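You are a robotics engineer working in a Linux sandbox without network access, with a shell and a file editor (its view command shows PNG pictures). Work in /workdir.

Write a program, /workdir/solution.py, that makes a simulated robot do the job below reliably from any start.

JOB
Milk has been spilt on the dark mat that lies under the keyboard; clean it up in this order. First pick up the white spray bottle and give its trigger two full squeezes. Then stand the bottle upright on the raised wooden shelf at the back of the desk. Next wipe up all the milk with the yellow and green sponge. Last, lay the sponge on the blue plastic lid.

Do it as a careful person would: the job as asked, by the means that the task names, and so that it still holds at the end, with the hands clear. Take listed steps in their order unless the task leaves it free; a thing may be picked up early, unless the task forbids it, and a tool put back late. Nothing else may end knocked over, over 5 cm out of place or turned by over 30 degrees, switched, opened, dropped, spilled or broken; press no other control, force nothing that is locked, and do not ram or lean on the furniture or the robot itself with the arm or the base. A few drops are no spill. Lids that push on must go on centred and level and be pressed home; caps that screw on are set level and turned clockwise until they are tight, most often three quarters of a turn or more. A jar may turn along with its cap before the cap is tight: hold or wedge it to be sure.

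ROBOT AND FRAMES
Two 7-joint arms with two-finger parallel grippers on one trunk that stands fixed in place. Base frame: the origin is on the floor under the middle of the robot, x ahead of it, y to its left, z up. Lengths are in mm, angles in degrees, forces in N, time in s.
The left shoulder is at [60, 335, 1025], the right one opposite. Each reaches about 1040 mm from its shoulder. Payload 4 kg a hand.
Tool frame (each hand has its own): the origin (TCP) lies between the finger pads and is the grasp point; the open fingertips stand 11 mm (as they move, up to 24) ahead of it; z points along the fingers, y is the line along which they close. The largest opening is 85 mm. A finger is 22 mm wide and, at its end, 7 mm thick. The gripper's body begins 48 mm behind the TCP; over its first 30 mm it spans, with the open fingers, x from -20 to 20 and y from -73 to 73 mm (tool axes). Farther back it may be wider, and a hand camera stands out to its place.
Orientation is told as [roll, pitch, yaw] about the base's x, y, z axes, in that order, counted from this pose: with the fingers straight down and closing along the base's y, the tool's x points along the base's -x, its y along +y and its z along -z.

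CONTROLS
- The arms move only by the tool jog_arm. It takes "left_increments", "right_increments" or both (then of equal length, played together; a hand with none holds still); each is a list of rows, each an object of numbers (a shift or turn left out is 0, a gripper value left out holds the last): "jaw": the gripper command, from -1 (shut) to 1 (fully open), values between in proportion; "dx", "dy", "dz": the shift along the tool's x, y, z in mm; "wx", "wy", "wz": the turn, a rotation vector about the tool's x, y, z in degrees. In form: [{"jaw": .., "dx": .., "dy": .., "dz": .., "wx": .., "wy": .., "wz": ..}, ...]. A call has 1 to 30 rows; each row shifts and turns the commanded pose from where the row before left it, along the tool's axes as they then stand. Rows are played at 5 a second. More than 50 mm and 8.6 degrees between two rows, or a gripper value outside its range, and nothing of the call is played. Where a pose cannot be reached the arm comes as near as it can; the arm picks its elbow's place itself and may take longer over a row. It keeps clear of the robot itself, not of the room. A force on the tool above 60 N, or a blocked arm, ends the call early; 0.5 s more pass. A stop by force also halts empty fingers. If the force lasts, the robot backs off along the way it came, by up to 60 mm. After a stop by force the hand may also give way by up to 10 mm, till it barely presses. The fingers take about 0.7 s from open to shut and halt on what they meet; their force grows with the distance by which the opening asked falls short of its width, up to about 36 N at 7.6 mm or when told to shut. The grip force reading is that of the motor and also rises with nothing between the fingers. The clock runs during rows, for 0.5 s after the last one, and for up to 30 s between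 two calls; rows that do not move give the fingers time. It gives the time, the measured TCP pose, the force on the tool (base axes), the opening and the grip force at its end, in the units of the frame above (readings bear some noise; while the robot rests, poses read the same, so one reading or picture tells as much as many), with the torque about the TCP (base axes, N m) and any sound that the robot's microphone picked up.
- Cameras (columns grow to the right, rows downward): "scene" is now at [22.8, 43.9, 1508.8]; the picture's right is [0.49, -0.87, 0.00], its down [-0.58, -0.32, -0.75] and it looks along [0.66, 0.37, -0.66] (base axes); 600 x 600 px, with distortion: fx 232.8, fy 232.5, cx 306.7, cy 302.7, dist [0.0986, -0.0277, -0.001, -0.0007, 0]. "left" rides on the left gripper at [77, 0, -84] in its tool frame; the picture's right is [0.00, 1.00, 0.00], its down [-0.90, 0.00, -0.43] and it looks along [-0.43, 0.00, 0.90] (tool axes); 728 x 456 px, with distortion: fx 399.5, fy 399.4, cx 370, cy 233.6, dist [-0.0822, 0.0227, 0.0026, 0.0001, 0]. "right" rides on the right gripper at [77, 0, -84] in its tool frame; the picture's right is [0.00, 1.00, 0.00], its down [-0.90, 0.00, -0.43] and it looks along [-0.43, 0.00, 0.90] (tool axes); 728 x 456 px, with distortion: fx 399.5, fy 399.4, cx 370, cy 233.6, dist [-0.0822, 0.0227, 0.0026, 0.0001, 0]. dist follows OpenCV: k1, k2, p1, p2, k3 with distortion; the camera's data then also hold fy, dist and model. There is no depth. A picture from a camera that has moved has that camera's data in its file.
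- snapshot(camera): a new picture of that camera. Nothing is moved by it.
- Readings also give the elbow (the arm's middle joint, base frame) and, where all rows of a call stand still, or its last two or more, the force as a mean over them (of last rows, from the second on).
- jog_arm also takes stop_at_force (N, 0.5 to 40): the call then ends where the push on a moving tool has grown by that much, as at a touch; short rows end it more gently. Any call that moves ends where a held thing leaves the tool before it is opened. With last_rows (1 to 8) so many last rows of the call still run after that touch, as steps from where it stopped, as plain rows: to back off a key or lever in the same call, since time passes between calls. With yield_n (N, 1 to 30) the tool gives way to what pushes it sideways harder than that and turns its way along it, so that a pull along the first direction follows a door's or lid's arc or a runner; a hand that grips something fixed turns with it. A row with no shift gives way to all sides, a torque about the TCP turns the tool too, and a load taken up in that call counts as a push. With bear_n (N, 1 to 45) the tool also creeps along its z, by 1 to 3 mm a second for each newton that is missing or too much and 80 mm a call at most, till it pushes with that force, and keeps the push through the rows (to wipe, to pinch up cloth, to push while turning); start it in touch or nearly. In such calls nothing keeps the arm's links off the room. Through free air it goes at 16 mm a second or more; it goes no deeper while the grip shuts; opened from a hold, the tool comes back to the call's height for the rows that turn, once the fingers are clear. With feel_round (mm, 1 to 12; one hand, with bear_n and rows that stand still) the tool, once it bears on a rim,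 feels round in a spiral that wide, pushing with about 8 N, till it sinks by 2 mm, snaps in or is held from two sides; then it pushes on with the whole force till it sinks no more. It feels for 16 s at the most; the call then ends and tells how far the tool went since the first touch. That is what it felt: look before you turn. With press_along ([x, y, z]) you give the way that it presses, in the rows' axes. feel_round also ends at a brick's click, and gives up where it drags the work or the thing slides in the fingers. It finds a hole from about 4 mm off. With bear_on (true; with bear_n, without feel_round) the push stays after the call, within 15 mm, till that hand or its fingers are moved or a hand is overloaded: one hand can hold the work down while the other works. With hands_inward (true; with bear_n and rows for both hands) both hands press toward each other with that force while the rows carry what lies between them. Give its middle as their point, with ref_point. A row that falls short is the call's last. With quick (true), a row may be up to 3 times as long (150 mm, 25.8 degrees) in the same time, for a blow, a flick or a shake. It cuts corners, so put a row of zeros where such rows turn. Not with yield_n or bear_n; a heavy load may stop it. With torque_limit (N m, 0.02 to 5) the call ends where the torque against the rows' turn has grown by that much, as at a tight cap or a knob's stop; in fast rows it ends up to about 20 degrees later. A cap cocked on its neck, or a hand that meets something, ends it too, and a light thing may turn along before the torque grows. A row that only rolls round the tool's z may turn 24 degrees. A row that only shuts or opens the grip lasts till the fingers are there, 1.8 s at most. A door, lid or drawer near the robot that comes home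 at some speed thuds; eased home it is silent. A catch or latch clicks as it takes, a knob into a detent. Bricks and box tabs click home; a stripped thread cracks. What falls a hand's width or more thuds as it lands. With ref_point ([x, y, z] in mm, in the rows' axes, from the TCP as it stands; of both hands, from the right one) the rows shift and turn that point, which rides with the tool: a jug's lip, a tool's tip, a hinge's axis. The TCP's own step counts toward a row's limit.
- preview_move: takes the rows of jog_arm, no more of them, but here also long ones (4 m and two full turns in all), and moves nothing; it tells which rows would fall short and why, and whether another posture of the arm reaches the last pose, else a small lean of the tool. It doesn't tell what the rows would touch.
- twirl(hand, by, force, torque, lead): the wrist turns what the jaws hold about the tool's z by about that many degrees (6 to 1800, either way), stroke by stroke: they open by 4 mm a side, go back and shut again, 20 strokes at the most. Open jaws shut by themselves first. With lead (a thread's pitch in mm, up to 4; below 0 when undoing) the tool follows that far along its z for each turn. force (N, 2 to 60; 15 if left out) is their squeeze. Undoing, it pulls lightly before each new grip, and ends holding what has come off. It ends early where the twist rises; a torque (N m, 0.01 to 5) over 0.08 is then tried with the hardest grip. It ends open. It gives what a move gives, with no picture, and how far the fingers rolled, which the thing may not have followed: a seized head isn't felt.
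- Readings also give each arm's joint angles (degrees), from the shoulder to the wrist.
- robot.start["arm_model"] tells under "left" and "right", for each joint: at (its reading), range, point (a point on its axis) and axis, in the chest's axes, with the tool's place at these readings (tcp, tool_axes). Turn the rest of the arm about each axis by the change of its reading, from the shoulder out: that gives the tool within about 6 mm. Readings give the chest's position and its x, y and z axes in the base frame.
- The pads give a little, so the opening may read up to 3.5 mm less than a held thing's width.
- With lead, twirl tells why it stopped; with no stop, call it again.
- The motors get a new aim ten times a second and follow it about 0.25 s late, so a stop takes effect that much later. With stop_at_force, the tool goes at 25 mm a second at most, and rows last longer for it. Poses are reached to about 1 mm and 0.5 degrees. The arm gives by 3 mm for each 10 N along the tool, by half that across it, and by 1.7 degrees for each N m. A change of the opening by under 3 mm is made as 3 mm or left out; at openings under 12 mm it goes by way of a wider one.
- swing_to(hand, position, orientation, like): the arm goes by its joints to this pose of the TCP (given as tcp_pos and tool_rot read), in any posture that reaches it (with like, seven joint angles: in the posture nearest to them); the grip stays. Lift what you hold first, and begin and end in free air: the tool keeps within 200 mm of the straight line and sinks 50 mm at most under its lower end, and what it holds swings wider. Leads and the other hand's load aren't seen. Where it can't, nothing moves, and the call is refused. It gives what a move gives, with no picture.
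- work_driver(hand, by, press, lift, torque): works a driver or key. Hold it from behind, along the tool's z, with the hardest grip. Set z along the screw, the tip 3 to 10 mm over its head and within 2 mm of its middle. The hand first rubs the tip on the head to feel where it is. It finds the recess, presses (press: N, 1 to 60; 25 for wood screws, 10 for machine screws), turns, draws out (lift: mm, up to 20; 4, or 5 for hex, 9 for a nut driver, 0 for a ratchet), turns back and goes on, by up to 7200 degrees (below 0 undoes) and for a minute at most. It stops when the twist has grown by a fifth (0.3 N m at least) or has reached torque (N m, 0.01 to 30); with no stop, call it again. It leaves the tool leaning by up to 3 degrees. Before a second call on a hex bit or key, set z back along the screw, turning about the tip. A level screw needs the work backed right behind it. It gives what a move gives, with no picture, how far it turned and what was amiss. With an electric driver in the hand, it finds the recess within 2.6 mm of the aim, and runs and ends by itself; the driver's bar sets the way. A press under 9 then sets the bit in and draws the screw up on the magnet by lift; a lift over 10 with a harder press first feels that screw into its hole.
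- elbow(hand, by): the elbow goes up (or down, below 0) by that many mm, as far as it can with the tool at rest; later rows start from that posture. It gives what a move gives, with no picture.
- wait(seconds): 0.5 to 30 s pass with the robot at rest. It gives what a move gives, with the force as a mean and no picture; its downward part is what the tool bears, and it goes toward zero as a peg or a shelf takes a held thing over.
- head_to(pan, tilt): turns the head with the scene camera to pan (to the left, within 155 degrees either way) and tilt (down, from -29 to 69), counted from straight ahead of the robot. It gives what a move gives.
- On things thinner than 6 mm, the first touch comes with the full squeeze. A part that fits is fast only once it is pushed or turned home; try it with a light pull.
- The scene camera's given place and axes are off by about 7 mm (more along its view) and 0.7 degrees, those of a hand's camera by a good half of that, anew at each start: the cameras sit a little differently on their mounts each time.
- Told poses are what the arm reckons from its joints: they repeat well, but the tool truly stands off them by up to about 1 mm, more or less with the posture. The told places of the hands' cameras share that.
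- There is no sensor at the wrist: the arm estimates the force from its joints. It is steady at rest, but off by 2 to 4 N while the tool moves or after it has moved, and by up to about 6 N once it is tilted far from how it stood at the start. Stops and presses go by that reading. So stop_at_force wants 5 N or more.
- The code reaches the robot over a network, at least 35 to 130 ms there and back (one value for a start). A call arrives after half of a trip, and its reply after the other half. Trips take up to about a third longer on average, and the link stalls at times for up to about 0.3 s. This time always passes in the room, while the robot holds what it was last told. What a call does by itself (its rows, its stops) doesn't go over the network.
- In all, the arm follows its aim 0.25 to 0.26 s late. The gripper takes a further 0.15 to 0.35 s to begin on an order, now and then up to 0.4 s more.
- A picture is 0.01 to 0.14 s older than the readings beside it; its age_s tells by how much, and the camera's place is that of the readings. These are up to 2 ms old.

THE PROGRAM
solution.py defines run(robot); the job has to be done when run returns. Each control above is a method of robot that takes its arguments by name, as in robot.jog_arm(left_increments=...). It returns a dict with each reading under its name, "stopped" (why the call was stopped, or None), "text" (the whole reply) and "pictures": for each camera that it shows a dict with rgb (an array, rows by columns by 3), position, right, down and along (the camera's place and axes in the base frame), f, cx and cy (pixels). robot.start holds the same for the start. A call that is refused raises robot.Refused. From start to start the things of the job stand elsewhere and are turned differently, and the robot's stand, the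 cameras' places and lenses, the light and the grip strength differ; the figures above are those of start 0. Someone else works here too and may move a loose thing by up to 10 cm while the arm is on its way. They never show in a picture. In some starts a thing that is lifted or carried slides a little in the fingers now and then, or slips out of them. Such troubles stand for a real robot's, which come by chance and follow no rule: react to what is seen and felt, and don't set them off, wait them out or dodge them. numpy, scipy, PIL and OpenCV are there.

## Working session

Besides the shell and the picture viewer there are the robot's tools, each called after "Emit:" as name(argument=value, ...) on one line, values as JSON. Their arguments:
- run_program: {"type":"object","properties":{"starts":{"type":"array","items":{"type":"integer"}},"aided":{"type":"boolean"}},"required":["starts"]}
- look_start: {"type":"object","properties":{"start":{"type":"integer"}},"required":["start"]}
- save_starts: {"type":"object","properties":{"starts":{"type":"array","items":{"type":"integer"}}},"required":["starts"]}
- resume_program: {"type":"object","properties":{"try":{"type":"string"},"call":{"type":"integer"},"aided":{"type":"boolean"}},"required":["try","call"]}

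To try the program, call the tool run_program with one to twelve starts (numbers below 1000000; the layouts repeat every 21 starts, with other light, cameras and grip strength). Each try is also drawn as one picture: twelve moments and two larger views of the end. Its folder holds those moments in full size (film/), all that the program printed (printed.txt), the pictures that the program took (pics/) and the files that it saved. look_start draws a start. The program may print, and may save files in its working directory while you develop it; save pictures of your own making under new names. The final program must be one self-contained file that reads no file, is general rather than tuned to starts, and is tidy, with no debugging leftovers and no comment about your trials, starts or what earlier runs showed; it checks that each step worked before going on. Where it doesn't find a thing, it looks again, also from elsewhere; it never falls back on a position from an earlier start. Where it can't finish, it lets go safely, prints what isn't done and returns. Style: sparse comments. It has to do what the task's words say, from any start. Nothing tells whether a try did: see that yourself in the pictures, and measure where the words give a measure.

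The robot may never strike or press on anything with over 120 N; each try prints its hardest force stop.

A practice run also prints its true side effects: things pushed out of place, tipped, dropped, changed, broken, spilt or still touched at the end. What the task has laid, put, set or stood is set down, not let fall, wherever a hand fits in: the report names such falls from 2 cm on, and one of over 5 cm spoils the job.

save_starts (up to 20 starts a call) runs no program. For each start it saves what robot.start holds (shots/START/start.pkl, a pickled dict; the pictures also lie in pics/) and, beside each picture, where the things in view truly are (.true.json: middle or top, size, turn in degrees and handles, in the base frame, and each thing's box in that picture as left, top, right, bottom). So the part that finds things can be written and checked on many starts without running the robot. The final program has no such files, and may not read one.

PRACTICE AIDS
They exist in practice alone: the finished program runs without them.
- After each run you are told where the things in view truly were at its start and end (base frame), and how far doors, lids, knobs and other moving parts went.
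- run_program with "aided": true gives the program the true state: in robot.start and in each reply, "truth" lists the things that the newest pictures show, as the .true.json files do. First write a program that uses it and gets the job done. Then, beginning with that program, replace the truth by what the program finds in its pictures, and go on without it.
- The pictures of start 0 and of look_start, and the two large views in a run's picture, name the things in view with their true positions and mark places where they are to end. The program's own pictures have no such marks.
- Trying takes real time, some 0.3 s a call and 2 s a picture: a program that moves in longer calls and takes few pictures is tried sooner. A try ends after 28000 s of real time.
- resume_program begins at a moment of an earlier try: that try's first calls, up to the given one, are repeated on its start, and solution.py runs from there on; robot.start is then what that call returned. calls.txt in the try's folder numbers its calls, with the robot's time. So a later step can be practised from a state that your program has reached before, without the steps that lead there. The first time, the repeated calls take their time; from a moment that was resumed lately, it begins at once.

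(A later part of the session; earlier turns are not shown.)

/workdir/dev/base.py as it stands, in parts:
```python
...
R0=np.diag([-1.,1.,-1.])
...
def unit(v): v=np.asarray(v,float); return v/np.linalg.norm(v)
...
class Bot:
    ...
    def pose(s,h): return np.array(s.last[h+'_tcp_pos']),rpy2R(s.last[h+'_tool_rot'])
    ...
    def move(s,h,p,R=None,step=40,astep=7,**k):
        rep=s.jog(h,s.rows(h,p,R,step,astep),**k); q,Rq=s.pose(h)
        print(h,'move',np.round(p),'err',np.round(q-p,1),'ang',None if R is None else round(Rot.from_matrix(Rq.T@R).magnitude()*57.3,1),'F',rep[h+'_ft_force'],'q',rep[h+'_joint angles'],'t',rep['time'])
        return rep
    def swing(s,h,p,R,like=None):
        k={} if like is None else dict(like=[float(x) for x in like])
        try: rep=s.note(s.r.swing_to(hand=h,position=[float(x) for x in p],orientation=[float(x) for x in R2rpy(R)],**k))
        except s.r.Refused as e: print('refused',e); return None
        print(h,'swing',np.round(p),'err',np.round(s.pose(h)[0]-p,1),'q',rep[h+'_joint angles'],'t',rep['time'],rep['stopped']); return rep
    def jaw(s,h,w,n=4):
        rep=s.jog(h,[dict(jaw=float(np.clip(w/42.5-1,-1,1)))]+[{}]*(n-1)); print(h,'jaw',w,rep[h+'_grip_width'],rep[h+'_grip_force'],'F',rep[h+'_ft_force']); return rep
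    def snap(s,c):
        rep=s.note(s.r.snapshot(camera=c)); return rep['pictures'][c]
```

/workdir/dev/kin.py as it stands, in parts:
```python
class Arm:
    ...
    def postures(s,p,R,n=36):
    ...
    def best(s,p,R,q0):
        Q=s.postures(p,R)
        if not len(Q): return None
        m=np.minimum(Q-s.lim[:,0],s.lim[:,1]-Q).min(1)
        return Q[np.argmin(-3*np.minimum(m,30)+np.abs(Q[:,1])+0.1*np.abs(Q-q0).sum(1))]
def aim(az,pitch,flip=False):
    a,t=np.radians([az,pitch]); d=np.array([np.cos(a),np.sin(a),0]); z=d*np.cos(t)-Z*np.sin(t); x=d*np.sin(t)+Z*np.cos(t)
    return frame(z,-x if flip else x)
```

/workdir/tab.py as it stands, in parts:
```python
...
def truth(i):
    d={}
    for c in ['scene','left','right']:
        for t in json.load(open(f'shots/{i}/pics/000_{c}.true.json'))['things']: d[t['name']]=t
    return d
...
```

View /workdir/pics/m.png

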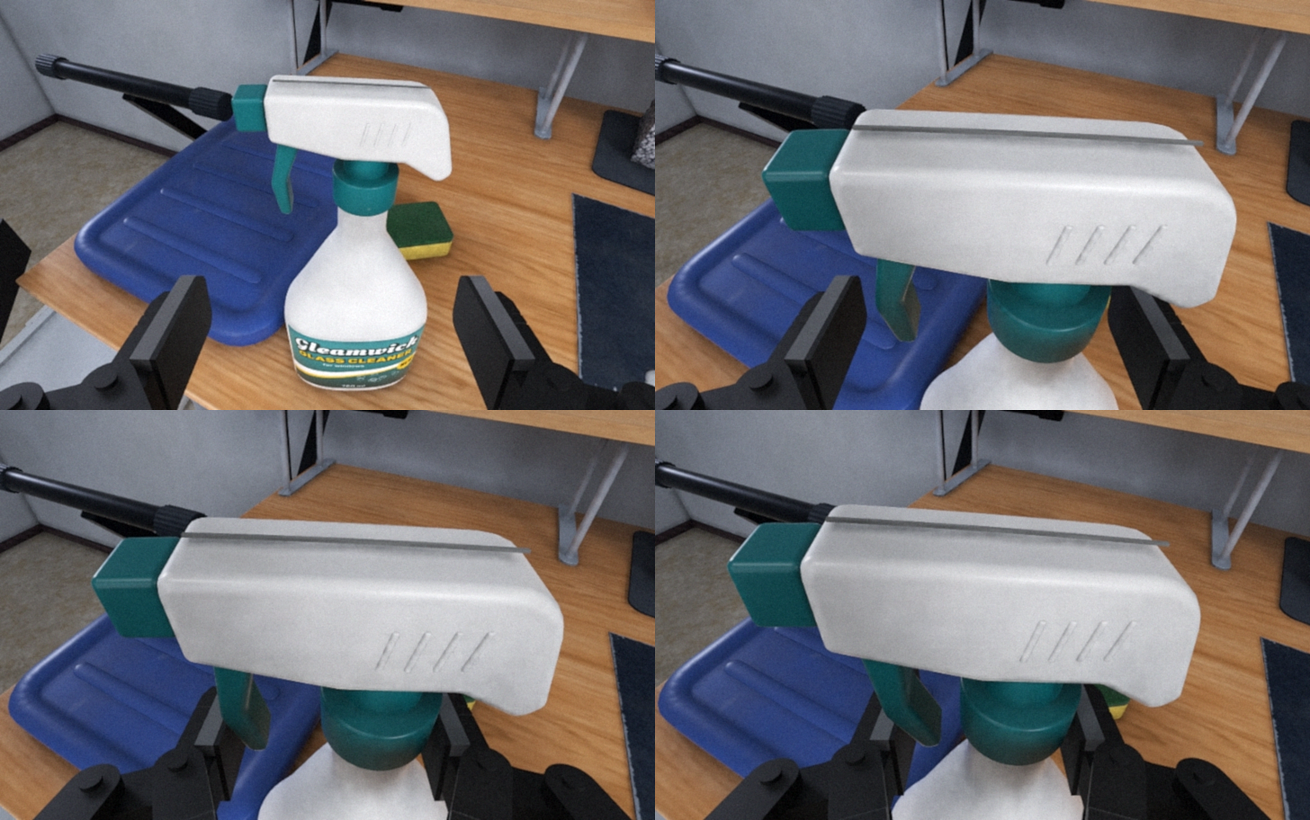

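```bash
cd /workdir; cat > dev/e3.py <<'E'
def run(robot):
    b=Bot(robot); A={h:Arm(robot.start,h) for h in ('left','right')}
    def go(h,p,R):
        q=A[h].best(p,R,b.last[h+'_joint angles']); return b.swing(h,p,R,q)
    def bot():
        B=b.truth['spray bottle']; c=np.array(B['centre']); yaw=B['yaw']; a=np.radians(yaw); ex=np.array([np.cos(a),np.sin(a),0]); c[2]=705; return c+3*ex,yaw,ex
    c,yaw,ex=bot(); h='left' if c[1]>0 else 'right'; o='right' if h=='left' else 'left'
    b.move(o,[400,-400 if o=='right' else 400,1200],R0)
    cand=[]
    for az in (yaw,yaw+180):
        for pitch in (35,50,70,90):
            R=aim(az,pitch); p=c+5*ex+254*Z; ms=[]
            for pp in (p,p-80*R[:,2]+40*Z):
                Q=A[h].postures(pp,R); ms.append(np.minimum(Q-A[h].lim[:,0],A[h].lim[:,1]-Q).min(1).max() if len(Q) else -1)
            cand.append((min(ms),az-yaw,pitch))
    m,daz,pitch=max(cand); print(cand)
    R=aim(yaw+daz,pitch); go(h,c+5*ex+254*Z-80*R[:,2]+40*Z,R); b.snap(h)
    c2,yaw2,ex=bot(); print('MOVED?',c2-c,yaw2-yaw); c=c2; R=aim(yaw2+daz,pitch); p=c+5*ex+254*Z
    b.move(h,p-60*R[:,2],R); print('MOVED2?',bot()[0]-c); b.move(h,p,R,20); print('MOVED3?',bot()[0]-c)
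    b.jaw(h,0,7)
    def rel(n):
        T=b.truth[n]; q,Rq=b.pose(h); print('   REL',n,np.round(np.array(T['centre'])-q),T.get('yaw'),T.get('tilt'),'w',b.last[h+'_grip_width'],b.last[h+'_grip_force'],'t',b.last['time'],b.last['text'].split('head pan')[1][20:].replace('\n',' '))
    rel('spray bottle'); d=unit((A[h].S-c)*[1,1,0])
    for dp in [15*Z,45*Z,45*Z+50*d,45*Z+100*d,100*Z+100*d,200*Z+100*d,200*Z+50*d,100*Z+50*d,45*Z,10*Z,0*Z]:
        b.move(h,p+dp,R,20); rel('spray bottle')
    b.snap(h); b.jaw(h,85); b.move(h,p-80*R[:,2]+40*Z,R)
    # sponge
    def sp():
        S=b.truth['sponge']; k=np.array(S['corners']); e1,e2=k[1]-k[0],k[2]-k[1]; e=e1 if np.linalg.norm(e1)>np.linalg.norm(e2) else e2
        return np.array(S['centre']),np.degrees(np.arctan2(e[1],e[0]))
    s,az=sp(); rad=np.degrees(np.arctan2(*(s-A[h].S)[1::-1])); az=rad+(az-rad+90)%180-90
    if np.linalg.norm((s-bot()[0])[:2])<190: print('sponge near bottle'); return
    R=aim(az,90,True); go(h,s+330*Z,R); b.move(h,s+120*Z,R); b.snap(h); s2,az2=sp(); print('SMOVED?',s2-s); s=s2;  az=az+(az2-az+90)%180-90; R=aim(az,90,True)
    p=s*[1,1,0]+737*Z; b.move(h,p+50*Z,R); b.move(h,p,R,20); print('SMOVED2?',sp()[0]-s); b.jaw(h,45,7); rel('sponge'); d=unit((A[h].S-s)*[1,1,0])
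    for dp in [15*Z,45*Z,100*Z,150*Z+50*d,100*Z,45*Z,0*Z]:
        b.move(h,p+dp,R,20); rel('sponge')
    b.snap(h); b.jaw(h,85); b.move(h,p+100*Z,R)
E
cat dev/base.py dev/kin.py dev/e3.py > solution.py
```

```text
(no output)
```

Emit:
run_program(starts=[0,1,3,5,6,8,9,11,14,16,17,18], aided=true)

```text
start 0: the program ran to its end; ended at 64 s after 36 calls; force stops 0; side effects: sponge was laid on the spill, not wiped over it; picture: runs/005_start0/film.png
truly, at the start (base frame, mm): spray bottle middle [807.0, 395.0, 840.0], turned 19.0 degrees; spray bottle trigger middle [772.0, 383.0, 930.0], turned to -0.0 degrees (shut 0.0, open 20.0); desk shelf top [884.0, 686.0, 915.0], turned -45.0 degrees; sponge middle [610.0, 79.0, 721.0]; box lid middle [509.0, 481.0, 717.0], turned 45.0 degrees
truly, at the end (base frame, mm): spray bottle middle [807.0, 396.0, 840.0], turned 19.0 degrees; desk shelf top [884.0, 686.0, 915.0], turned -45.0 degrees; sponge middle [610.0, 80.0, 721.0]; box lid middle [509.0, 481.0, 717.0], turned 45.0 degrees; control key middle [923.0, -23.0, 726.0], slid to -0.0 (shut 0.0, open 4.0); shift key middle [943.0, -29.0, 727.0], slid to -0.0 (shut 0.0, open 4.0); alt key middle [927.0, -73.0, 726.0], slid to -0.0 (shut 0.0, open 4.0); caps lock key middle [961.0, -22.0, 728.0], slid to -0.0 (shut 0.0, open 4.0); desk pad middle [974.0, -172.0, 696.0], turned -45.0 degrees; letter v key middle [950.0, -116.0, 727.0], slid to -0.0 (shut 0.0, open 4.0); space key middle [934.0, -151.0, 726.0], slid to -0.0 (shut 0.0, open 4.0); letter b key middle [952.0, -135.0, 727.0], slid to -0.0 (shut 0.0, open 4.0); letter g key middle [970.0, -124.0, 728.0], slid to -0.0 (shut 0.0, open 4.0); letter n key middle [953.0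, -154.0, 727.0], slid to -0.0 (shut 0.0, open 4.0); letter r key middle [987.0, -99.0, 729.0], slid to -0.0 (shut 0.0, open 4.0); letter h key middle [972.0, -143.0, 728.0], slid to -0.0 (shut 0.0, open 4.0)
truly, parts that move: spray bottle trigger turns from 0 (shut) to 20 (open) degrees: -0 at the start, -0 to -0 on the way, -0 at the end; loudspeaker volume knob turns from 0 (shut) to 270 (open) degrees: 0 at the start, 0 to 0 on the way, 0 at the end; control key slides from 0 (shut) to 4 (open) mm: -0 at the start, -0 to -0 on the way, -0 at the end; function key slides from 0 (shut) to 4 (open) mm: -0 at the start, -0 to -0 on the way, -0 at the end; shift key slides from 0 (shut) to 4 (open) mm: -0 at the start, -0 to -0 on the way, -0 at the end; alt key slides from 0 (shut) to 4 (open) mm: -0 at the start, -0 to -0 on the way, -0 at the end; letter z key slides from 0 (shut) to 4 (open) mm: -0 at the start, -0 to -0 on the way, -0 at the end; caps lock key slides from 0 (shut) to 4 (open) mm: -0 at the start, -0 to -0 on the way, -0 at the end
.2 t 32.5 
left move [815. 398. 959.] err [-0.4 -0.1 -0.3] ang 0.2 F [-2.2, -0.4, -7.9] q [7.8, 42.8, 15.5, 74.1, 3.8, 26.0, -21.8] t 33.5
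   REL spray bottle [  -8.   -2. -119.] 19.0 0 w 24.0 36.1 t 33.5 
left jaw 85 84.9 0.0 F [-2.0, -0.3, 0.6]
left move [ 766.  381. 1060.] err [-0.4 -0.5 -0.3] ang 0.4 F [-2.2, -0.1, 1.6] q [12.0, 31.3, 17.6, 76.0, 5.9, 35.8, -22.8] t 37.3
left swing [ 610.   79. 1051.] err [ 0.2 -0.1  0.2] q [25.1, 43.6, 2.2, 40.7, -1.6, 95.4, -135.7] t 43.9 None
left move [610.  79. 841.] err [-0.7  0.1  0. ] ang 0.3 F [-1.1, 0.6, 1.0] q [25.1, 50.5, 1.6, 66.4, -1.5, 63.5, -135.9] t 45.7
SMOVED? [0. 0. 0.]
left move [610.  79. 787.] err [-0.1  0.   0.6] ang 0.2 F [-1.5, 0.3, -0.3] q [25.4, 54.2, 2.0, 69.3, -1.9, 56.4, -135.5] t 47.0
left move [610.  79. 737.] err [-0.5  0.3 -0.4] ang 0.1 F [-1.0, -0.9, 0.5] q [24.9, 58.6, 0.9, 70.3, -0.9, 51.0, -136.2] t 48.2
SMOVED2? [0. 0. 0.]
left jaw 45 46.8 7.3 F [-2.5, -1.1, 2.3]
   REL sponge [  0.  -0. -18.] None None w 46.8 7.3 t 50.9 
left move [610.  79. 752.] err [ 0.2  0.5 -2.1] ang 0.6 F [-1.1, 0.3, -2.2] q [24.9, 57.8, 1.0, 69.2, -1.1, 53.5, -136.0] t 51.8
   REL sponge [ -0.  -0. -22.] None None w 46.5 5.3 t 51.8 
left move [610.  79. 782.] err [-0.7 -0.3  0.5] ang 0.3 F [0.3, 0.8, -2.9] q [25.2, 54.6, 1.4, 69.6, -1.3, 55.6, -136.0] t 52.8
   REL sponge [ -0.   0. -22.] None None w 46.5 4.4 t 52.8 
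left move [610.  79. 837.] err [ 0.1  0.2 -0.1] ang 0.4 F [-0.8, -1.3, -1.5] q [25.3, 50.5, 1.8, 67.1, -1.5, 62.2, -135.3] t 54.0
   REL sponge [ -0.  -0. -22.] None None w 46.5 5.6 t 54.0 
left move [565. 100. 887.] err [-0.5  0.3 -0.7] ang 0.3 F [0.3, 0.7, -0.1] q [25.5, 41.1, 2.1, 76.5, -1.6, 62.6, -135.5] t 55.5
   REL sponge [ -0.  -0. -21.] None None w 46.5 5.0 t 55.5 
left move [610.  79. 837.] err [ 0.7 -0.4  0.1] ang 0.2 F [0.4, 0.0, 2.0] q [25.0, 50.7, 1.1, 66.6, -0.8, 62.6, -136.3] t 56.9
   REL sponge [  0.  -1. -21.] None None w 46.5 5.0 t 56.9 
left move [610.  79. 782.] err [-0.2 -0.3  0.6] ang 0.4 F [-1.7, -0.5, 0.5] q [25.1, 54.7, 1.3, 69.4, -1.3, 55.9, -135.5] t 58.1
   REL sponge [  0.   0. -22.] None None w 46.5 5.8 t 58.1 
left move [610.  79. 737.] err [0.7 0.  2.1] ang 0.2 F [-0.4, -0.5, 4.0] q [25.3, 58.5, 1.8, 70.0, -1.9, 51.5, -135.6] t 59.3
   REL sponge [  0.   0. -18.] None None w 46.8 7.1 t 59.3 
left jaw 85 84.9 0.1 F [0.7, -1.0, -1.5]
left move [610.  79. 837.] err [ 0.5 -0.7 -1. ] ang 0.3 F [0.5, 0.0, -1.3] q [24.9, 51.0, 1.0, 66.2, -0.9, 63.1, -136.3] t 63.5

start 1: the program ran to its end; ended at 61 s after 36 calls; force stops 0; side effects: sponge was laid on the spill, not wiped over it; picture: runs/005_start1/film.png
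truly, at the start (base frame, mm): spray bottle middle [761.0, 371.0, 840.0], turned 156.0 degrees; spray bottle trigger middle [794.0, 356.0, 930.0], turned to -0.0 degrees (shut 0.0, open 20.0); desk shelf top [884.0, 686.0, 915.0], turned -45.0 degrees; sponge middle [623.0, 179.0, 721.0]; box lid middle [509.0, 481.0, 717.0], turned 45.0 degrees
truly, at the end (base frame, mm): spray bottle middle [762.0, 371.0, 840.0], turned 156.0 degrees; spray bottle trigger middle [795.0, 356.0, 930.0], turned to -0.0 degrees (shut 0.0, open 20.0); sponge middle [625.0, 178.0, 721.0]; box lid middle [509.0, 481.0, 717.0], turned 45.0 degrees; control key middle [923.0, -23.0, 726.0], slid to -0.0 (shut 0.0, open 4.0); function key middle [925.0, -49.0, 726.0], slid to -0.0 (shut 0.0, open 4.0); shift key middle [943.0, -28.0, 727.0], slid to -0.0 (shut 0.0, open 4.0); caps lock key middle [961.0, -22.0, 728.0], slid to -0.0 (shut 0.0, open 4.0); alt key middle [928.0, -73.0, 726.0], slid to -0.0 (shut 0.0, open 4.0); letter x key middle [947.0, -78.0, 727.0], slid to -0.0 (shut 0.0, open 4.0); letter s key middle [965.0, -67.0, 728.0], slid to -0.0 (shut 0.0, open 4.0); letter c key middle [949.0, -97.0, 727.0], slid to -0.0 (shut 0.0, open 4.0); letter w key middle [984.0, -61.0, 729.0], slid to -0.0 (shut 0.0, open 4.0); letter d key middle [967.0, -86.0, 728.0], slid to -0.0 (shut 0.0, open 4.0)
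truly, parts that move: spray bottle trigger turns from 0 (shut) to 20 (open) degrees: -0 at the start, -0 to -0 on the way, -0 at the end; loudspeaker volume knob turns from 0 (shut) to 270 (open) degrees: 0 at the start, 0 to 0 on the way, 0 at the end; control key slides from 0 (shut) to 4 (open) mm: -0 at the start, -0 to -0 on the way, -0 at the end; function key slides from 0 (shut) to 4 (open) mm: -0 at the start, -0 to -0 on the way, -0 at the end; shift key slides from 0 (shut) to 4 (open) mm: -0 at the start, -0 to -0 on the way, -0 at the end; caps lock key slides from 0 (shut) to 4 (open) mm: -0 at the start, -0 to -0 on the way, -0 at the end; alt key slides from 0 (shut) to 4 (open) mm: -0 at the start, -0 to -0 on the way, -0 at the end; letter z key slides from 0 (shut) to 4 (open) mm: -0 at the start, -0 to -0 on the way, -0 at the end
 [   7.   -4. -119.] 156.0 0 w 23.9 42.3 t 34.7 
left move [754. 374. 959.] err [0.6 0.9 0.9] ang 0.1 F [1.9, -1.4, -6.5] q [-18.0, 38.1, -6.8, 82.8, -37.9, 32.1, 65.6] t 35.6
   REL spray bottle [   8.   -3. -119.] 156.0 0 w 23.9 42.5 t 35.6 
left jaw 85 85.2 0.1 F [1.7, -1.3, 1.5]
left move [ 707.  395. 1060.] err [ 0.3 -0.3 -0.2] ang 0.4 F [1.1, -1.6, 0.3] q [-19.9, 26.9, -4.0, 82.3, -34.1, 43.8, 59.9] t 39.9
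left swing [ 623.  179. 1051.] err [ 0.4 -0.5  0. ] q [14.4, 39.9, -1.5, 47.8, 1.2, 92.4, 94.1] t 43.0 None
left move [623. 179. 841.] err [ 0.3 -0.8  0. ] ang 0.3 F [0.4, 1.1, 0.5] q [14.3, 47.7, -0.9, 72.3, 0.5, 60.0, 94.3] t 44.8
SMOVED? [0. 0. 0.]
left move [623. 179. 787.] err [-0.7  0.1  0.1] ang 0.3 F [0.9, 0.6, 0.1] q [14.3, 51.8, -1.2, 75.1, 1.2, 53.1, 94.2] t 45.9
left move [623. 179. 737.] err [0.2 0.5 0.1] ang 0.3 F [0.1, -0.4, 0.6] q [14.2, 56.4, -1.3, 76.0, 1.5, 47.6, 93.5] t 47.1
SMOVED2? [0. 0. 0.]
left jaw 45 46.8 6.5 F [-0.2, 1.9, 3.5]
   REL sponge [  0.  -0. -18.] None None w 46.8 6.5 t 49.6 
left move [623. 179. 752.] err [-0.3  0.3 -2.5] ang 0.3 F [-0.3, 1.2, -0.8] q [14.1, 55.1, -1.5, 75.9, 1.8, 48.8, 93.8] t 50.4
   REL sponge [  1.  -0. -22.] None None w 46.5 5.1 t 50.4 
left move [623. 179. 782.] err [ 0.  -0.1  0.2] ang 0.3 F [0.7, 0.3, -1.0] q [14.0, 52.4, -1.8, 74.9, 1.8, 52.8, 93.2] t 51.4
   REL sponge [  1.  -1. -22.] None None w 46.5 4.5 t 51.4 
left move [623. 179. 837.] err [ 0.2 -0.2  0.2] ang 0.2 F [-0.3, -0.1, 1.1] q [14.4, 48.0, -1.1, 72.5, 1.0, 59.5, 93.9] t 52.5
   REL sponge [  1.  -1. -22.] None None w 46.5 5.2 t 52.5 
left move [575. 192. 887.] err [ 0.5  0.3 -0.4] ang 0.2 F [0.4, 0.4, 0.0] q [13.7, 38.5, -1.9, 81.8, 1.4, 59.7, 94.0] t 53.9
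   REL sponge [  1.  -1. -23.] None None w 46.5 5.2 t 53.9 
left move [623. 179. 837.] err [-0.4 -0.3 -0.5] ang 0.4 F [0.1, 1.7, -0.5] q [13.9, 48.1, -1.9, 72.6, 1.7, 59.4, 93.8] t 55.4
   REL sponge [  1.  -1. -22.] None None w 46.5 5.0 t 55.4 
left move [623. 179. 782.] err [-0.3 -0.5 -0.3] ang 0.2 F [1.4, 0.6, 0.6] q [14.6, 52.4, -0.8, 74.9, 0.9, 52.8, 94.0] t 56.6
   REL sponge [  1.  -0. -23.] None None w 46.5 4.8 t 56.6 
left move [623. 179. 737.] err [1.2 0.3 3. ] ang 0.4 F [-0.9, 0.1, 5.6] q [14.0, 56.1, -1.3, 75.9, 1.0, 47.8, 94.0] t 57.7
   REL sponge [  1.  -1. -19.] None None w 46.8 6.5 t 57.7 
left jaw 85 84.9 0.0 F [-0.6, -0.5, 0.0]
left move [623. 179. 837.] err [0.  0.1 0.3] ang 0.3 F [-0.9, 0.1, -0.4] q [13.8, 48.1, -2.0, 72.4, 1.8, 59.7, 93.3] t 60.9

start 3: the program ran to its end; ended at 69 s after 36 calls; force stops 0; side effects: sponge was laid on the spill, not wiped over it; picture: runs/005_start3/film.png
truly, at the start (base frame, mm): spray bottle middle [839.0, 370.0, 840.0], turned 44.0 degrees; spray bottle trigger middle [812.0, 345.0, 930.0], turned to -0.0 degrees (shut 0.0, open 20.0); desk shelf top [884.0, 616.0, 915.0], turned -45.0 degrees; sponge middle [618.0, 115.0, 721.0]; box lid middle [509.0, 410.0, 717.0], turned 45.0 degrees
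truly, at the end (base frame, mm): spray bottle middle [839.0, 370.0, 840.0], turned 44.0 degrees; sponge middle [618.0, 116.0, 721.0]; box lid middle [509.0, 410.0, 717.0], turned 45.0 degrees; control key middle [923.0, -94.0, 726.0], slid to -0.0 (shut 0.0, open 4.0); function key middle [926.0, -120.0, 726.0], slid to -0.0 (shut 0.0, open 4.0); shift key middle [943.0, -99.0, 727.0], slid to -0.0 (shut 0.0, open 4.0); caps lock key middle [961.0, -93.0, 728.0], slid to -0.0 (shut 0.0, open 4.0); alt key middle [928.0, -143.0, 726.0], slid to -0.0 (shut 0.0, open 4.0); letter z key middle [945.0, -130.0, 727.0], slid to -0.0 (shut 0.0, open 4.0); tab key middle [980.0, -89.0, 729.0], slid to -0.0 (shut 0.0, open 4.0); letter a key middle [964.0, -119.0, 728.0], slid to -0.0 (shut 0.0, open 4.0); letter x key middle [947.0, -149.0, 727.0], slid to -0.0 (shut 0.0, open 4.0); tick key middle [998.0, -82.0, 730.0], slid to -0.0 (shut 0.0, open 4.0); letter q key middle [982.0, -112.0, 729.0], slid to -0.0 (shut 0.0, open 4.0); letter s key middle [965.0, -138.0, 728.0], slid to -0.0 (shut 0.0, open 4.0); letter c key middle [949.0, -168.0, 727.0], slid to -0.0 (shut 0.0, open 4.0)
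truly, parts that move: spray bottle trigger turns from 0 (shut) to 20 (open) degrees: -0 at the start, -0 to -0 on the way, -0 at the end; loudspeaker volume knob turns from 0 (shut) to 270 (open) degrees: 0 at the start, 0 to 0 on the way, 0 at the end; control key slides from 0 (shut) to 4 (open) mm: -0 at the start, -0 to -0 on the way, -0 at the end; function key slides from 0 (shut) to 4 (open) mm: -0 at the start, -0 to -0 on the way, -0 at the end; shift key slides from 0 (shut) to 4 (open) mm: -0 at the start, -0 to -0 on the way, -0 at the end; caps lock key slides from 0 (shut) to 4 (open) mm: -0 at the start, -0 to -0 on the way, -0 at the end; alt key slides from 0 (shut) to 4 (open) mm: -0 at the start, -0 to -0 on the way, -0 at the end; letter z key slides from 0 (shut) to 4 (open) mm: -0 at the start, -0 to -0 on the way, -0 at the end
.   -6. -119.] 43.0 0 w 30.0 25.0 t 36.2 
left move [845. 376. 959.] err [-0.4  0.3  0.5] ang 0.3 F [2.5, -2.2, -4.7] q [25.9, 55.1, 30.6, 64.6, 35.0, 36.7, -82.3] t 37.0
   REL spray bottle [  -6.   -6. -120.] 44.0 0 w 30.0 25.4 t 37.0 
left jaw 85 85.2 0.1 F [4.5, -0.7, 0.2]
left move [ 798.  330. 1045.] err [ 0.1 -0.3 -0.7] ang 0.3 F [3.5, 1.0, 0.6] q [32.6, 45.1, 30.9, 68.3, 35.1, 44.5, -79.4] t 41.1
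left swing [ 618.  115. 1051.] err [0.1 0.2 0.2] q [20.7, 42.5, -0.8, 42.9, 0.7, 94.5, 104.9] t 51.1 None
left move [618. 115. 841.] err [-0.1 -0.6  0.5] ang 0.2 F [3.3, -0.9, 0.4] q [21.1, 49.4, 0.5, 68.5, -0.6, 62.0, 105.5] t 52.9
SMOVED? [0. 0. 0.]
left move [618. 115. 787.] err [-0.6  0.4  0.3] ang 0.5 F [2.4, 1.1, -0.3] q [21.0, 53.7, 0.2, 70.5, -0.3, 56.1, 104.9] t 53.9
left move [618. 115. 737.] err [ 0.4 -0.5 -0.5] ang 0.3 F [2.9, 0.7, -0.2] q [21.0, 58.0, -0.1, 71.9, 0.4, 49.9, 104.7] t 55.0
SMOVED2? [0. 0. 0.]
left jaw 45 46.8 6.9 F [1.9, 1.2, 3.4]
   REL sponge [ -0.   1. -18.] None None w 46.8 6.9 t 58.2 
left move [618. 115. 752.] err [-0.8  0.9 -3.2] ang 0.4 F [0.5, 0.6, -0.2] q [20.5, 56.9, -0.5, 71.8, 0.3, 51.5, 104.7] t 58.9
   REL sponge [ -0.   1. -21.] None None w 46.4 5.7 t 58.9 
left move [618. 115. 782.] err [ 0.7 -0.3  0.9] ang 0.3 F [1.6, 2.7, -1.4] q [21.3, 53.9, 0.6, 71.0, -0.5, 54.9, 105.5] t 59.9
   REL sponge [ -1.   1. -22.] None None w 46.4 5.3 t 59.9 
left move [618. 115. 837.] err [-0.1 -0.1 -0.4] ang 0.4 F [1.0, 2.5, 0.2] q [21.1, 50.0, 0.2, 68.3, 0.0, 62.0, 105.1] t 61.1
   REL sponge [ -1.   2. -22.] None None w 46.4 5.8 t 61.1 
left move [571. 133. 887.] err [ 0.  -0.8 -0.2] ang 0.4 F [0.4, 0.3, 0.7] q [20.5, 40.2, -0.7, 78.3, 0.2, 61.4, 104.6] t 62.5
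   REL sponge [ -0.   1. -22.] None None w 46.4 5.4 t 62.5 
left move [618. 115. 837.] err [0.8 0.7 0.4] ang 0.2 F [0.5, -0.5, 0.1] q [21.2, 49.9, 0.6, 68.4, -0.4, 61.7, 105.6] t 63.9
   REL sponge [  0.   1. -21.] None None w 46.4 5.5 t 63.9 
left move [618. 115. 782.] err [-0.8  0.3 -0.4] ang 0.2 F [2.1, 1.7, -0.2] q [21.0, 54.0, 0.1, 71.1, 0.0, 54.9, 105.2] t 65.1
   REL sponge [ -0.   2. -22.] None None w 46.4 5.2 t 65.1 
left move [618. 115. 737.] err [ 1.  -0.1  2.3] ang 0.2 F [0.7, 3.0, 4.3] q [20.9, 57.9, -0.2, 71.7, 0.3, 50.4, 104.9] t 66.2
   REL sponge [ -1.   1. -18.] None None w 46.8 6.8 t 66.2 
left jaw 85 85.2 0.0 F [2.3, 1.4, 0.6]
left move [618. 115. 837.] err [ 0.4  0.9 -0.6] ang 0.3 F [2.7, 0.4, -3.2] q [21.1, 50.0, 0.5, 68.4, -0.3, 61.8, 105.5] t 69.4

start 5: the program ran to its end; ended at 57 s after 36 calls; force stops 0; side effects: sponge was laid on the spill, not wiped over it; picture: runs/005_start5/film.png
truly, at the start (base frame, mm): spray bottle middle [358.0, -789.0, 840.0], turned 99.0 degrees; spray bottle trigger middle [364.0, -825.0, 930.0], turned to -0.0 degrees (shut 0.0, open 20.0); desk shelf top [686.0, -884.0, 915.0], turned -135.0 degrees; sponge middle [226.0, -561.0, 721.0]; box lid middle [481.0, -509.0, 717.0], turned -45.0 degrees
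truly, at the end (base frame, mm): spray bottle middle [358.0, -791.0, 840.0], turned 99.0 degrees; desk shelf top [686.0, -884.0, 915.0], turned -135.0 degrees; sponge middle [226.0, -562.0, 721.0]; box lid middle [481.0, -509.0, 717.0], turned -45.0 degrees
truly, parts that move: spray bottle trigger turns from 0 (shut) to 20 (open) degrees: -0 at the start, -0 to -0 on the way, -0 at the end; control key slides from 0 (shut) to 4 (open) mm: -0 at the start, -0 to -0 on the way, -0 at the end
 q [-67.4, 26.6, -23.7, 95.0, 29.7, 47.0, -51.3] t 30.0
   REL spray bottle [   1.   -9. -120.] 99.0 1 w 23.9 19.9 t 30.0 ]
right jaw 85 85.3 0.0 F [-1.8, 0.3, 0.0]
right move [ 352. -754. 1074.] err [ 0.2 -0.3  0. ] ang 0.3 F [0.3, 0.0, -0.4] q [-69.4, 18.1, -27.7, 85.3, 22.5, 63.7, -44.2] t 33.8
right swing [ 226. -561. 1051.] err [-0.3  0.1  0. ] q [-65.5, -2.4, -10.4, 108.0, -0.4, 74.3, -117.2] t 38.3 None
right move [ 226. -561.  841.] err [-0.1  0.4 -0.3] ang 0.1 F [-0.5, -1.1, 0.3] q [-62.3, 18.6, -9.7, 132.4, 6.5, 29.4, -124.9] t 40.3
SMOVED? [0. 0. 0.]
right move [ 226. -561.  787.] err [ 0.2  0.1 -0.3] ang 0.1 F [0.4, -0.8, -1.3] q [-58.6, 27.9, -5.4, 135.6, 8.9, 16.8, -127.1] t 41.4
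right move [ 226. -561.  737.] err [0.3 0.2 0.2] ang 0.6 F [-0.6, 0.1, -1.0] q [-56.4, 37.3, -2.1, 137.1, 9.6, 5.9, -126.8] t 42.6
SMOVED2? [0. 0. 0.]
right jaw 45 48.1 6.7 F [-0.2, 0.0, 2.3]
   REL sponge [ -0.   0. -18.] None None w 48.1 6.7 t 45.3 ]
right move [ 226. -561.  752.] err [-0.7  1.  -1.9] ang 0.3 F [-0.1, 1.0, -1.2] q [-56.8, 34.8, -2.6, 137.2, 8.9, 8.2, -126.7] t 46.1
   REL sponge [ -0.   0. -22.] None None w 47.2 5.3 t 46.1 ]
right move [ 226. -561.  782.] err [ 0.7 -0.8  0. ] ang 0.4 F [-0.1, -0.4, -1.9] q [-57.2, 28.8, -3.7, 135.7, 7.6, 15.8, -125.9] t 47.1
   REL sponge [  0.  -0. -23.] None None w 47.2 5.5 t 47.1 ]
right move [ 226. -561.  837.] err [-0.5 -0.3  0.1] ang 0.4 F [-0.7, -0.9, -1.4] q [-62.2, 19.2, -9.1, 132.7, 5.9, 28.5, -123.6] t 48.3
   REL sponge [  0.   0. -22.] None None w 47.2 5.4 t 48.3 ]
right move [ 196. -521.  887.] err [-0.5  1.5 -0.5] ang 0.3 F [0.9, -1.0, -2.5] q [-63.9, 5.6, -10.3, 136.5, 2.0, 37.8, -120.3] t 49.7
   REL sponge [  0.   0. -22.] None None w 47.2 5.1 t 49.7 ]
right move [ 226. -561.  837.] err [ 0.7 -0.8 -0.2] ang 0.2 F [-0.2, -0.9, 0.2] q [-60.7, 19.3, -7.8, 132.3, 5.6, 28.8, -124.0] t 51.1
   REL sponge [ -1.  -0. -23.] None None w 47.2 4.6 t 51.1 ]
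right move [ 226. -561.  782.] err [0.  0.7 0.4] ang 0.4 F [-0.4, 0.1, 0.6] q [-59.4, 28.7, -5.8, 135.9, 8.8, 15.7, -126.7] t 52.3
   REL sponge [  0.   0. -22.] None None w 47.2 5.3 t 52.3 ]
right move [ 226. -561.  737.] err [ 0.8 -0.7  1.9] ang 0.6 F [-0.4, -1.6, 5.4] q [-55.2, 37.0, -1.2, 137.4, 9.6, 5.5, -127.1] t 53.5
   REL sponge [ -1.  -0. -18.] None None w 48.1 6.4 t 53.5 ]
right jaw 85 84.8 0.1 F [0.2, -1.8, 0.3]
right move [ 226. -561.  837.] err [-0.7 -0.1 -0.8] ang 0.2 F [0.6, -1.2, -2.6] q [-59.4, 19.1, -6.1, 133.0, 4.7, 28.0, -122.8] t 57.3

start 6: the program ran to its end; ended at 57 s after 36 calls; force stops 0; side effects: sponge was laid on the spill, not wiped over it; picture: runs/005_start6/film.png
truly, at the start (base frame, mm): spray bottle middle [409.0, -844.0, 840.0], turned -163.0 degrees; spray bottle trigger middle [444.0, -833.0, 930.0], turned to -0.0 degrees (shut 0.0, open 20.0); desk shelf top [686.0, -884.0, 915.0], turned -135.0 degrees; sponge middle [187.0, -536.0, 721.0]; box lid middle [481.0, -509.0, 717.0], turned -45.0 degrees
truly, at the end (base frame, mm): spray bottle middle [409.0, -846.0, 840.0], turned -163.0 degrees; spray bottle trigger middle [444.0, -836.0, 930.0], turned to -0.0 degrees (shut 0.0, open 20.0); desk shelf top [686.0, -884.0, 915.0], turned -135.0 degrees; sponge middle [186.0, -536.0, 721.0]; box lid middle [481.0, -509.0, 717.0], turned -45.0 degrees; long white cable loop middle [515.0, -361.0, 526.0]; control key middle [-23.0, -923.0, 726.0], slid to -0.0 (shut 0.0, open 4.0)
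truly, parts that move: spray bottle trigger turns from 0 (shut) to 20 (open) degrees: -0 at the start, -0 to -0 on the way, -0 at the end; control key slides from 0 (shut) to 4 (open) mm: -0 at the start, -0 to -0 on the way, -0 at the end
141.9, 70.3, -26.6, 66.1, 104.5] t 28.5
   REL spray bottle [   8.    1. -120.] -163.0 0 w 24.0 39.3 t 28.5 ]
right jaw 85 85.2 0.0 F [-3.2, 0.4, -0.6]
right move [ 339. -865. 1045.] err [-0.1  0.1  0.7] ang 0.3 F [-2.0, 0.8, -0.4] q [75.1, -51.7, 141.2, 60.0, -25.6, 81.3, 99.2] t 31.9
right swing [ 187. -536. 1051.] err [-0.3  0.4 -0.5] q [57.9, 16.9, 136.9, 114.6, -11.7, 78.1, 123.2] t 35.7 None
right move [ 187. -536.  841.] err [ 0.6 -0.2  0.8] ang 0.1 F [-1.3, 0.3, 0.3] q [80.8, -18.2, 136.4, 140.6, 26.4, 28.7, 74.0] t 37.6
SMOVED? [0. 0. 0.]
right move [ 187. -536.  787.] err [ 0.2  0.1 -0.7] ang 0.1 F [-0.8, 1.3, -0.9] q [97.8, -27.7, 156.3, 144.1, 46.1, 14.8, 56.4] t 38.7
right move [ 187. -536.  737.] err [ 0.4 -0.3 13.9] ang 0.1 F [0.3, -0.3, -0.9] q [113.1, -33.9, 176.5, 144.9, 56.2, 2.3, 48.3] t 40.1
SMOVED2? [0. 0. 0.]
right jaw 45 46.4 3.6 F [0.0, -1.2, 3.6]
   REL sponge [ -0.   0. -32.] None None w 46.4 3.6 t 42.9 ]
right move [ 187. -536.  752.] err [ 0.2 -0.4  0.5] ang 0.0 F [0.1, -1.3, 3.7] q [112.7, -33.6, 176.0, 145.0, 56.1, 2.6, 48.4] t 43.7
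   REL sponge [ -0.   0. -32.] None None w 46.4 2.9 t 43.7 ]
right move [ 187. -536.  782.] err [-0.7  0.8 -1.6] ang 0.3 F [-1.4, -0.2, 0.5] q [96.8, -29.4, 154.8, 144.5, 54.7, 14.7, 47.8] t 45.8
   REL sponge [ -0.   0. -36.] None None w 46.0 1.8 t 45.8 ]
right move [ 187. -536.  837.] err [ 0.1 -0.3  0.3] ang 0.3 F [0.2, 0.6, -1.2] q [76.1, -21.4, 129.1, 141.1, 34.8, 29.7, 64.5] t 47.0
   REL sponge [ -0.   0. -36.] None None w 45.6 2.5 t 47.0 ]
right move [ 160. -494.  887.] err [ 1.1  0.6 -0.1] ang 0.3 F [-0.1, -0.8, -1.0] q [48.4, 4.7, 115.8, 144.0, -6.9, 38.2, 113.1] t 48.8
   REL sponge [  1.   0. -37.] None None w 45.6 2.3 t 48.8 ]
right move [ 187. -536.  837.] err [-0.9 -0.1 -1.2] ang 0.4 F [0.0, -0.4, -0.1] q [78.3, -20.7, 132.6, 141.3, 32.5, 28.5, 67.2] t 50.4
   REL sponge [ -0.   0. -36.] None None w 45.6 2.1 t 50.4 ]
right move [ 187. -536.  782.] err [-0.2 -0.5  0.6] ang 0.4 F [0.2, -1.1, -0.3] q [98.3, -28.5, 156.6, 144.6, 52.4, 14.0, 50.1] t 51.6
   REL sponge [  0.  -0. -37.] None None w 45.6 2.0 t 51.6 ]
right move [ 187. -536.  737.] err [-0.2  0.6  3. ] ang 0.3 F [-1.8, 0.0, 11.7] q [113.4, -36.5, 176.5, 145.2, 123.7, 2.6, -19.3] t 54.1
   REL sponge [ -1.  -1. -21.] None None w 46.8 6.8 t 54.1 ]
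right jaw 85 85.2 0.1 F [-0.7, 0.2, -1.0]
right move [ 187. -536.  837.] err [ -0.1   0.4 -96.7] ang 0.3 F [-0.8, 0.2, -1.0] q [113.4, -36.4, 176.5, 145.2, 123.6, 2.6, -19.1] t 57.4

start 8: the program ran to its end; ended at 59 s after 36 calls; force stops 0; side effects: sponge was laid on the spill, not wiped over it; picture: runs/005_start8/film.png
truly, at the start (base frame, mm): spray bottle middle [694.0, 268.0, 840.0], turned -48.0 degrees; spray bottle trigger middle [669.0, 295.0, 930.0], turned to -0.0 degrees (shut 0.0, open 20.0); sponge middle [627.0, 80.0, 721.0]; box lid middle [509.0, 410.0, 717.0], turned 45.0 degrees
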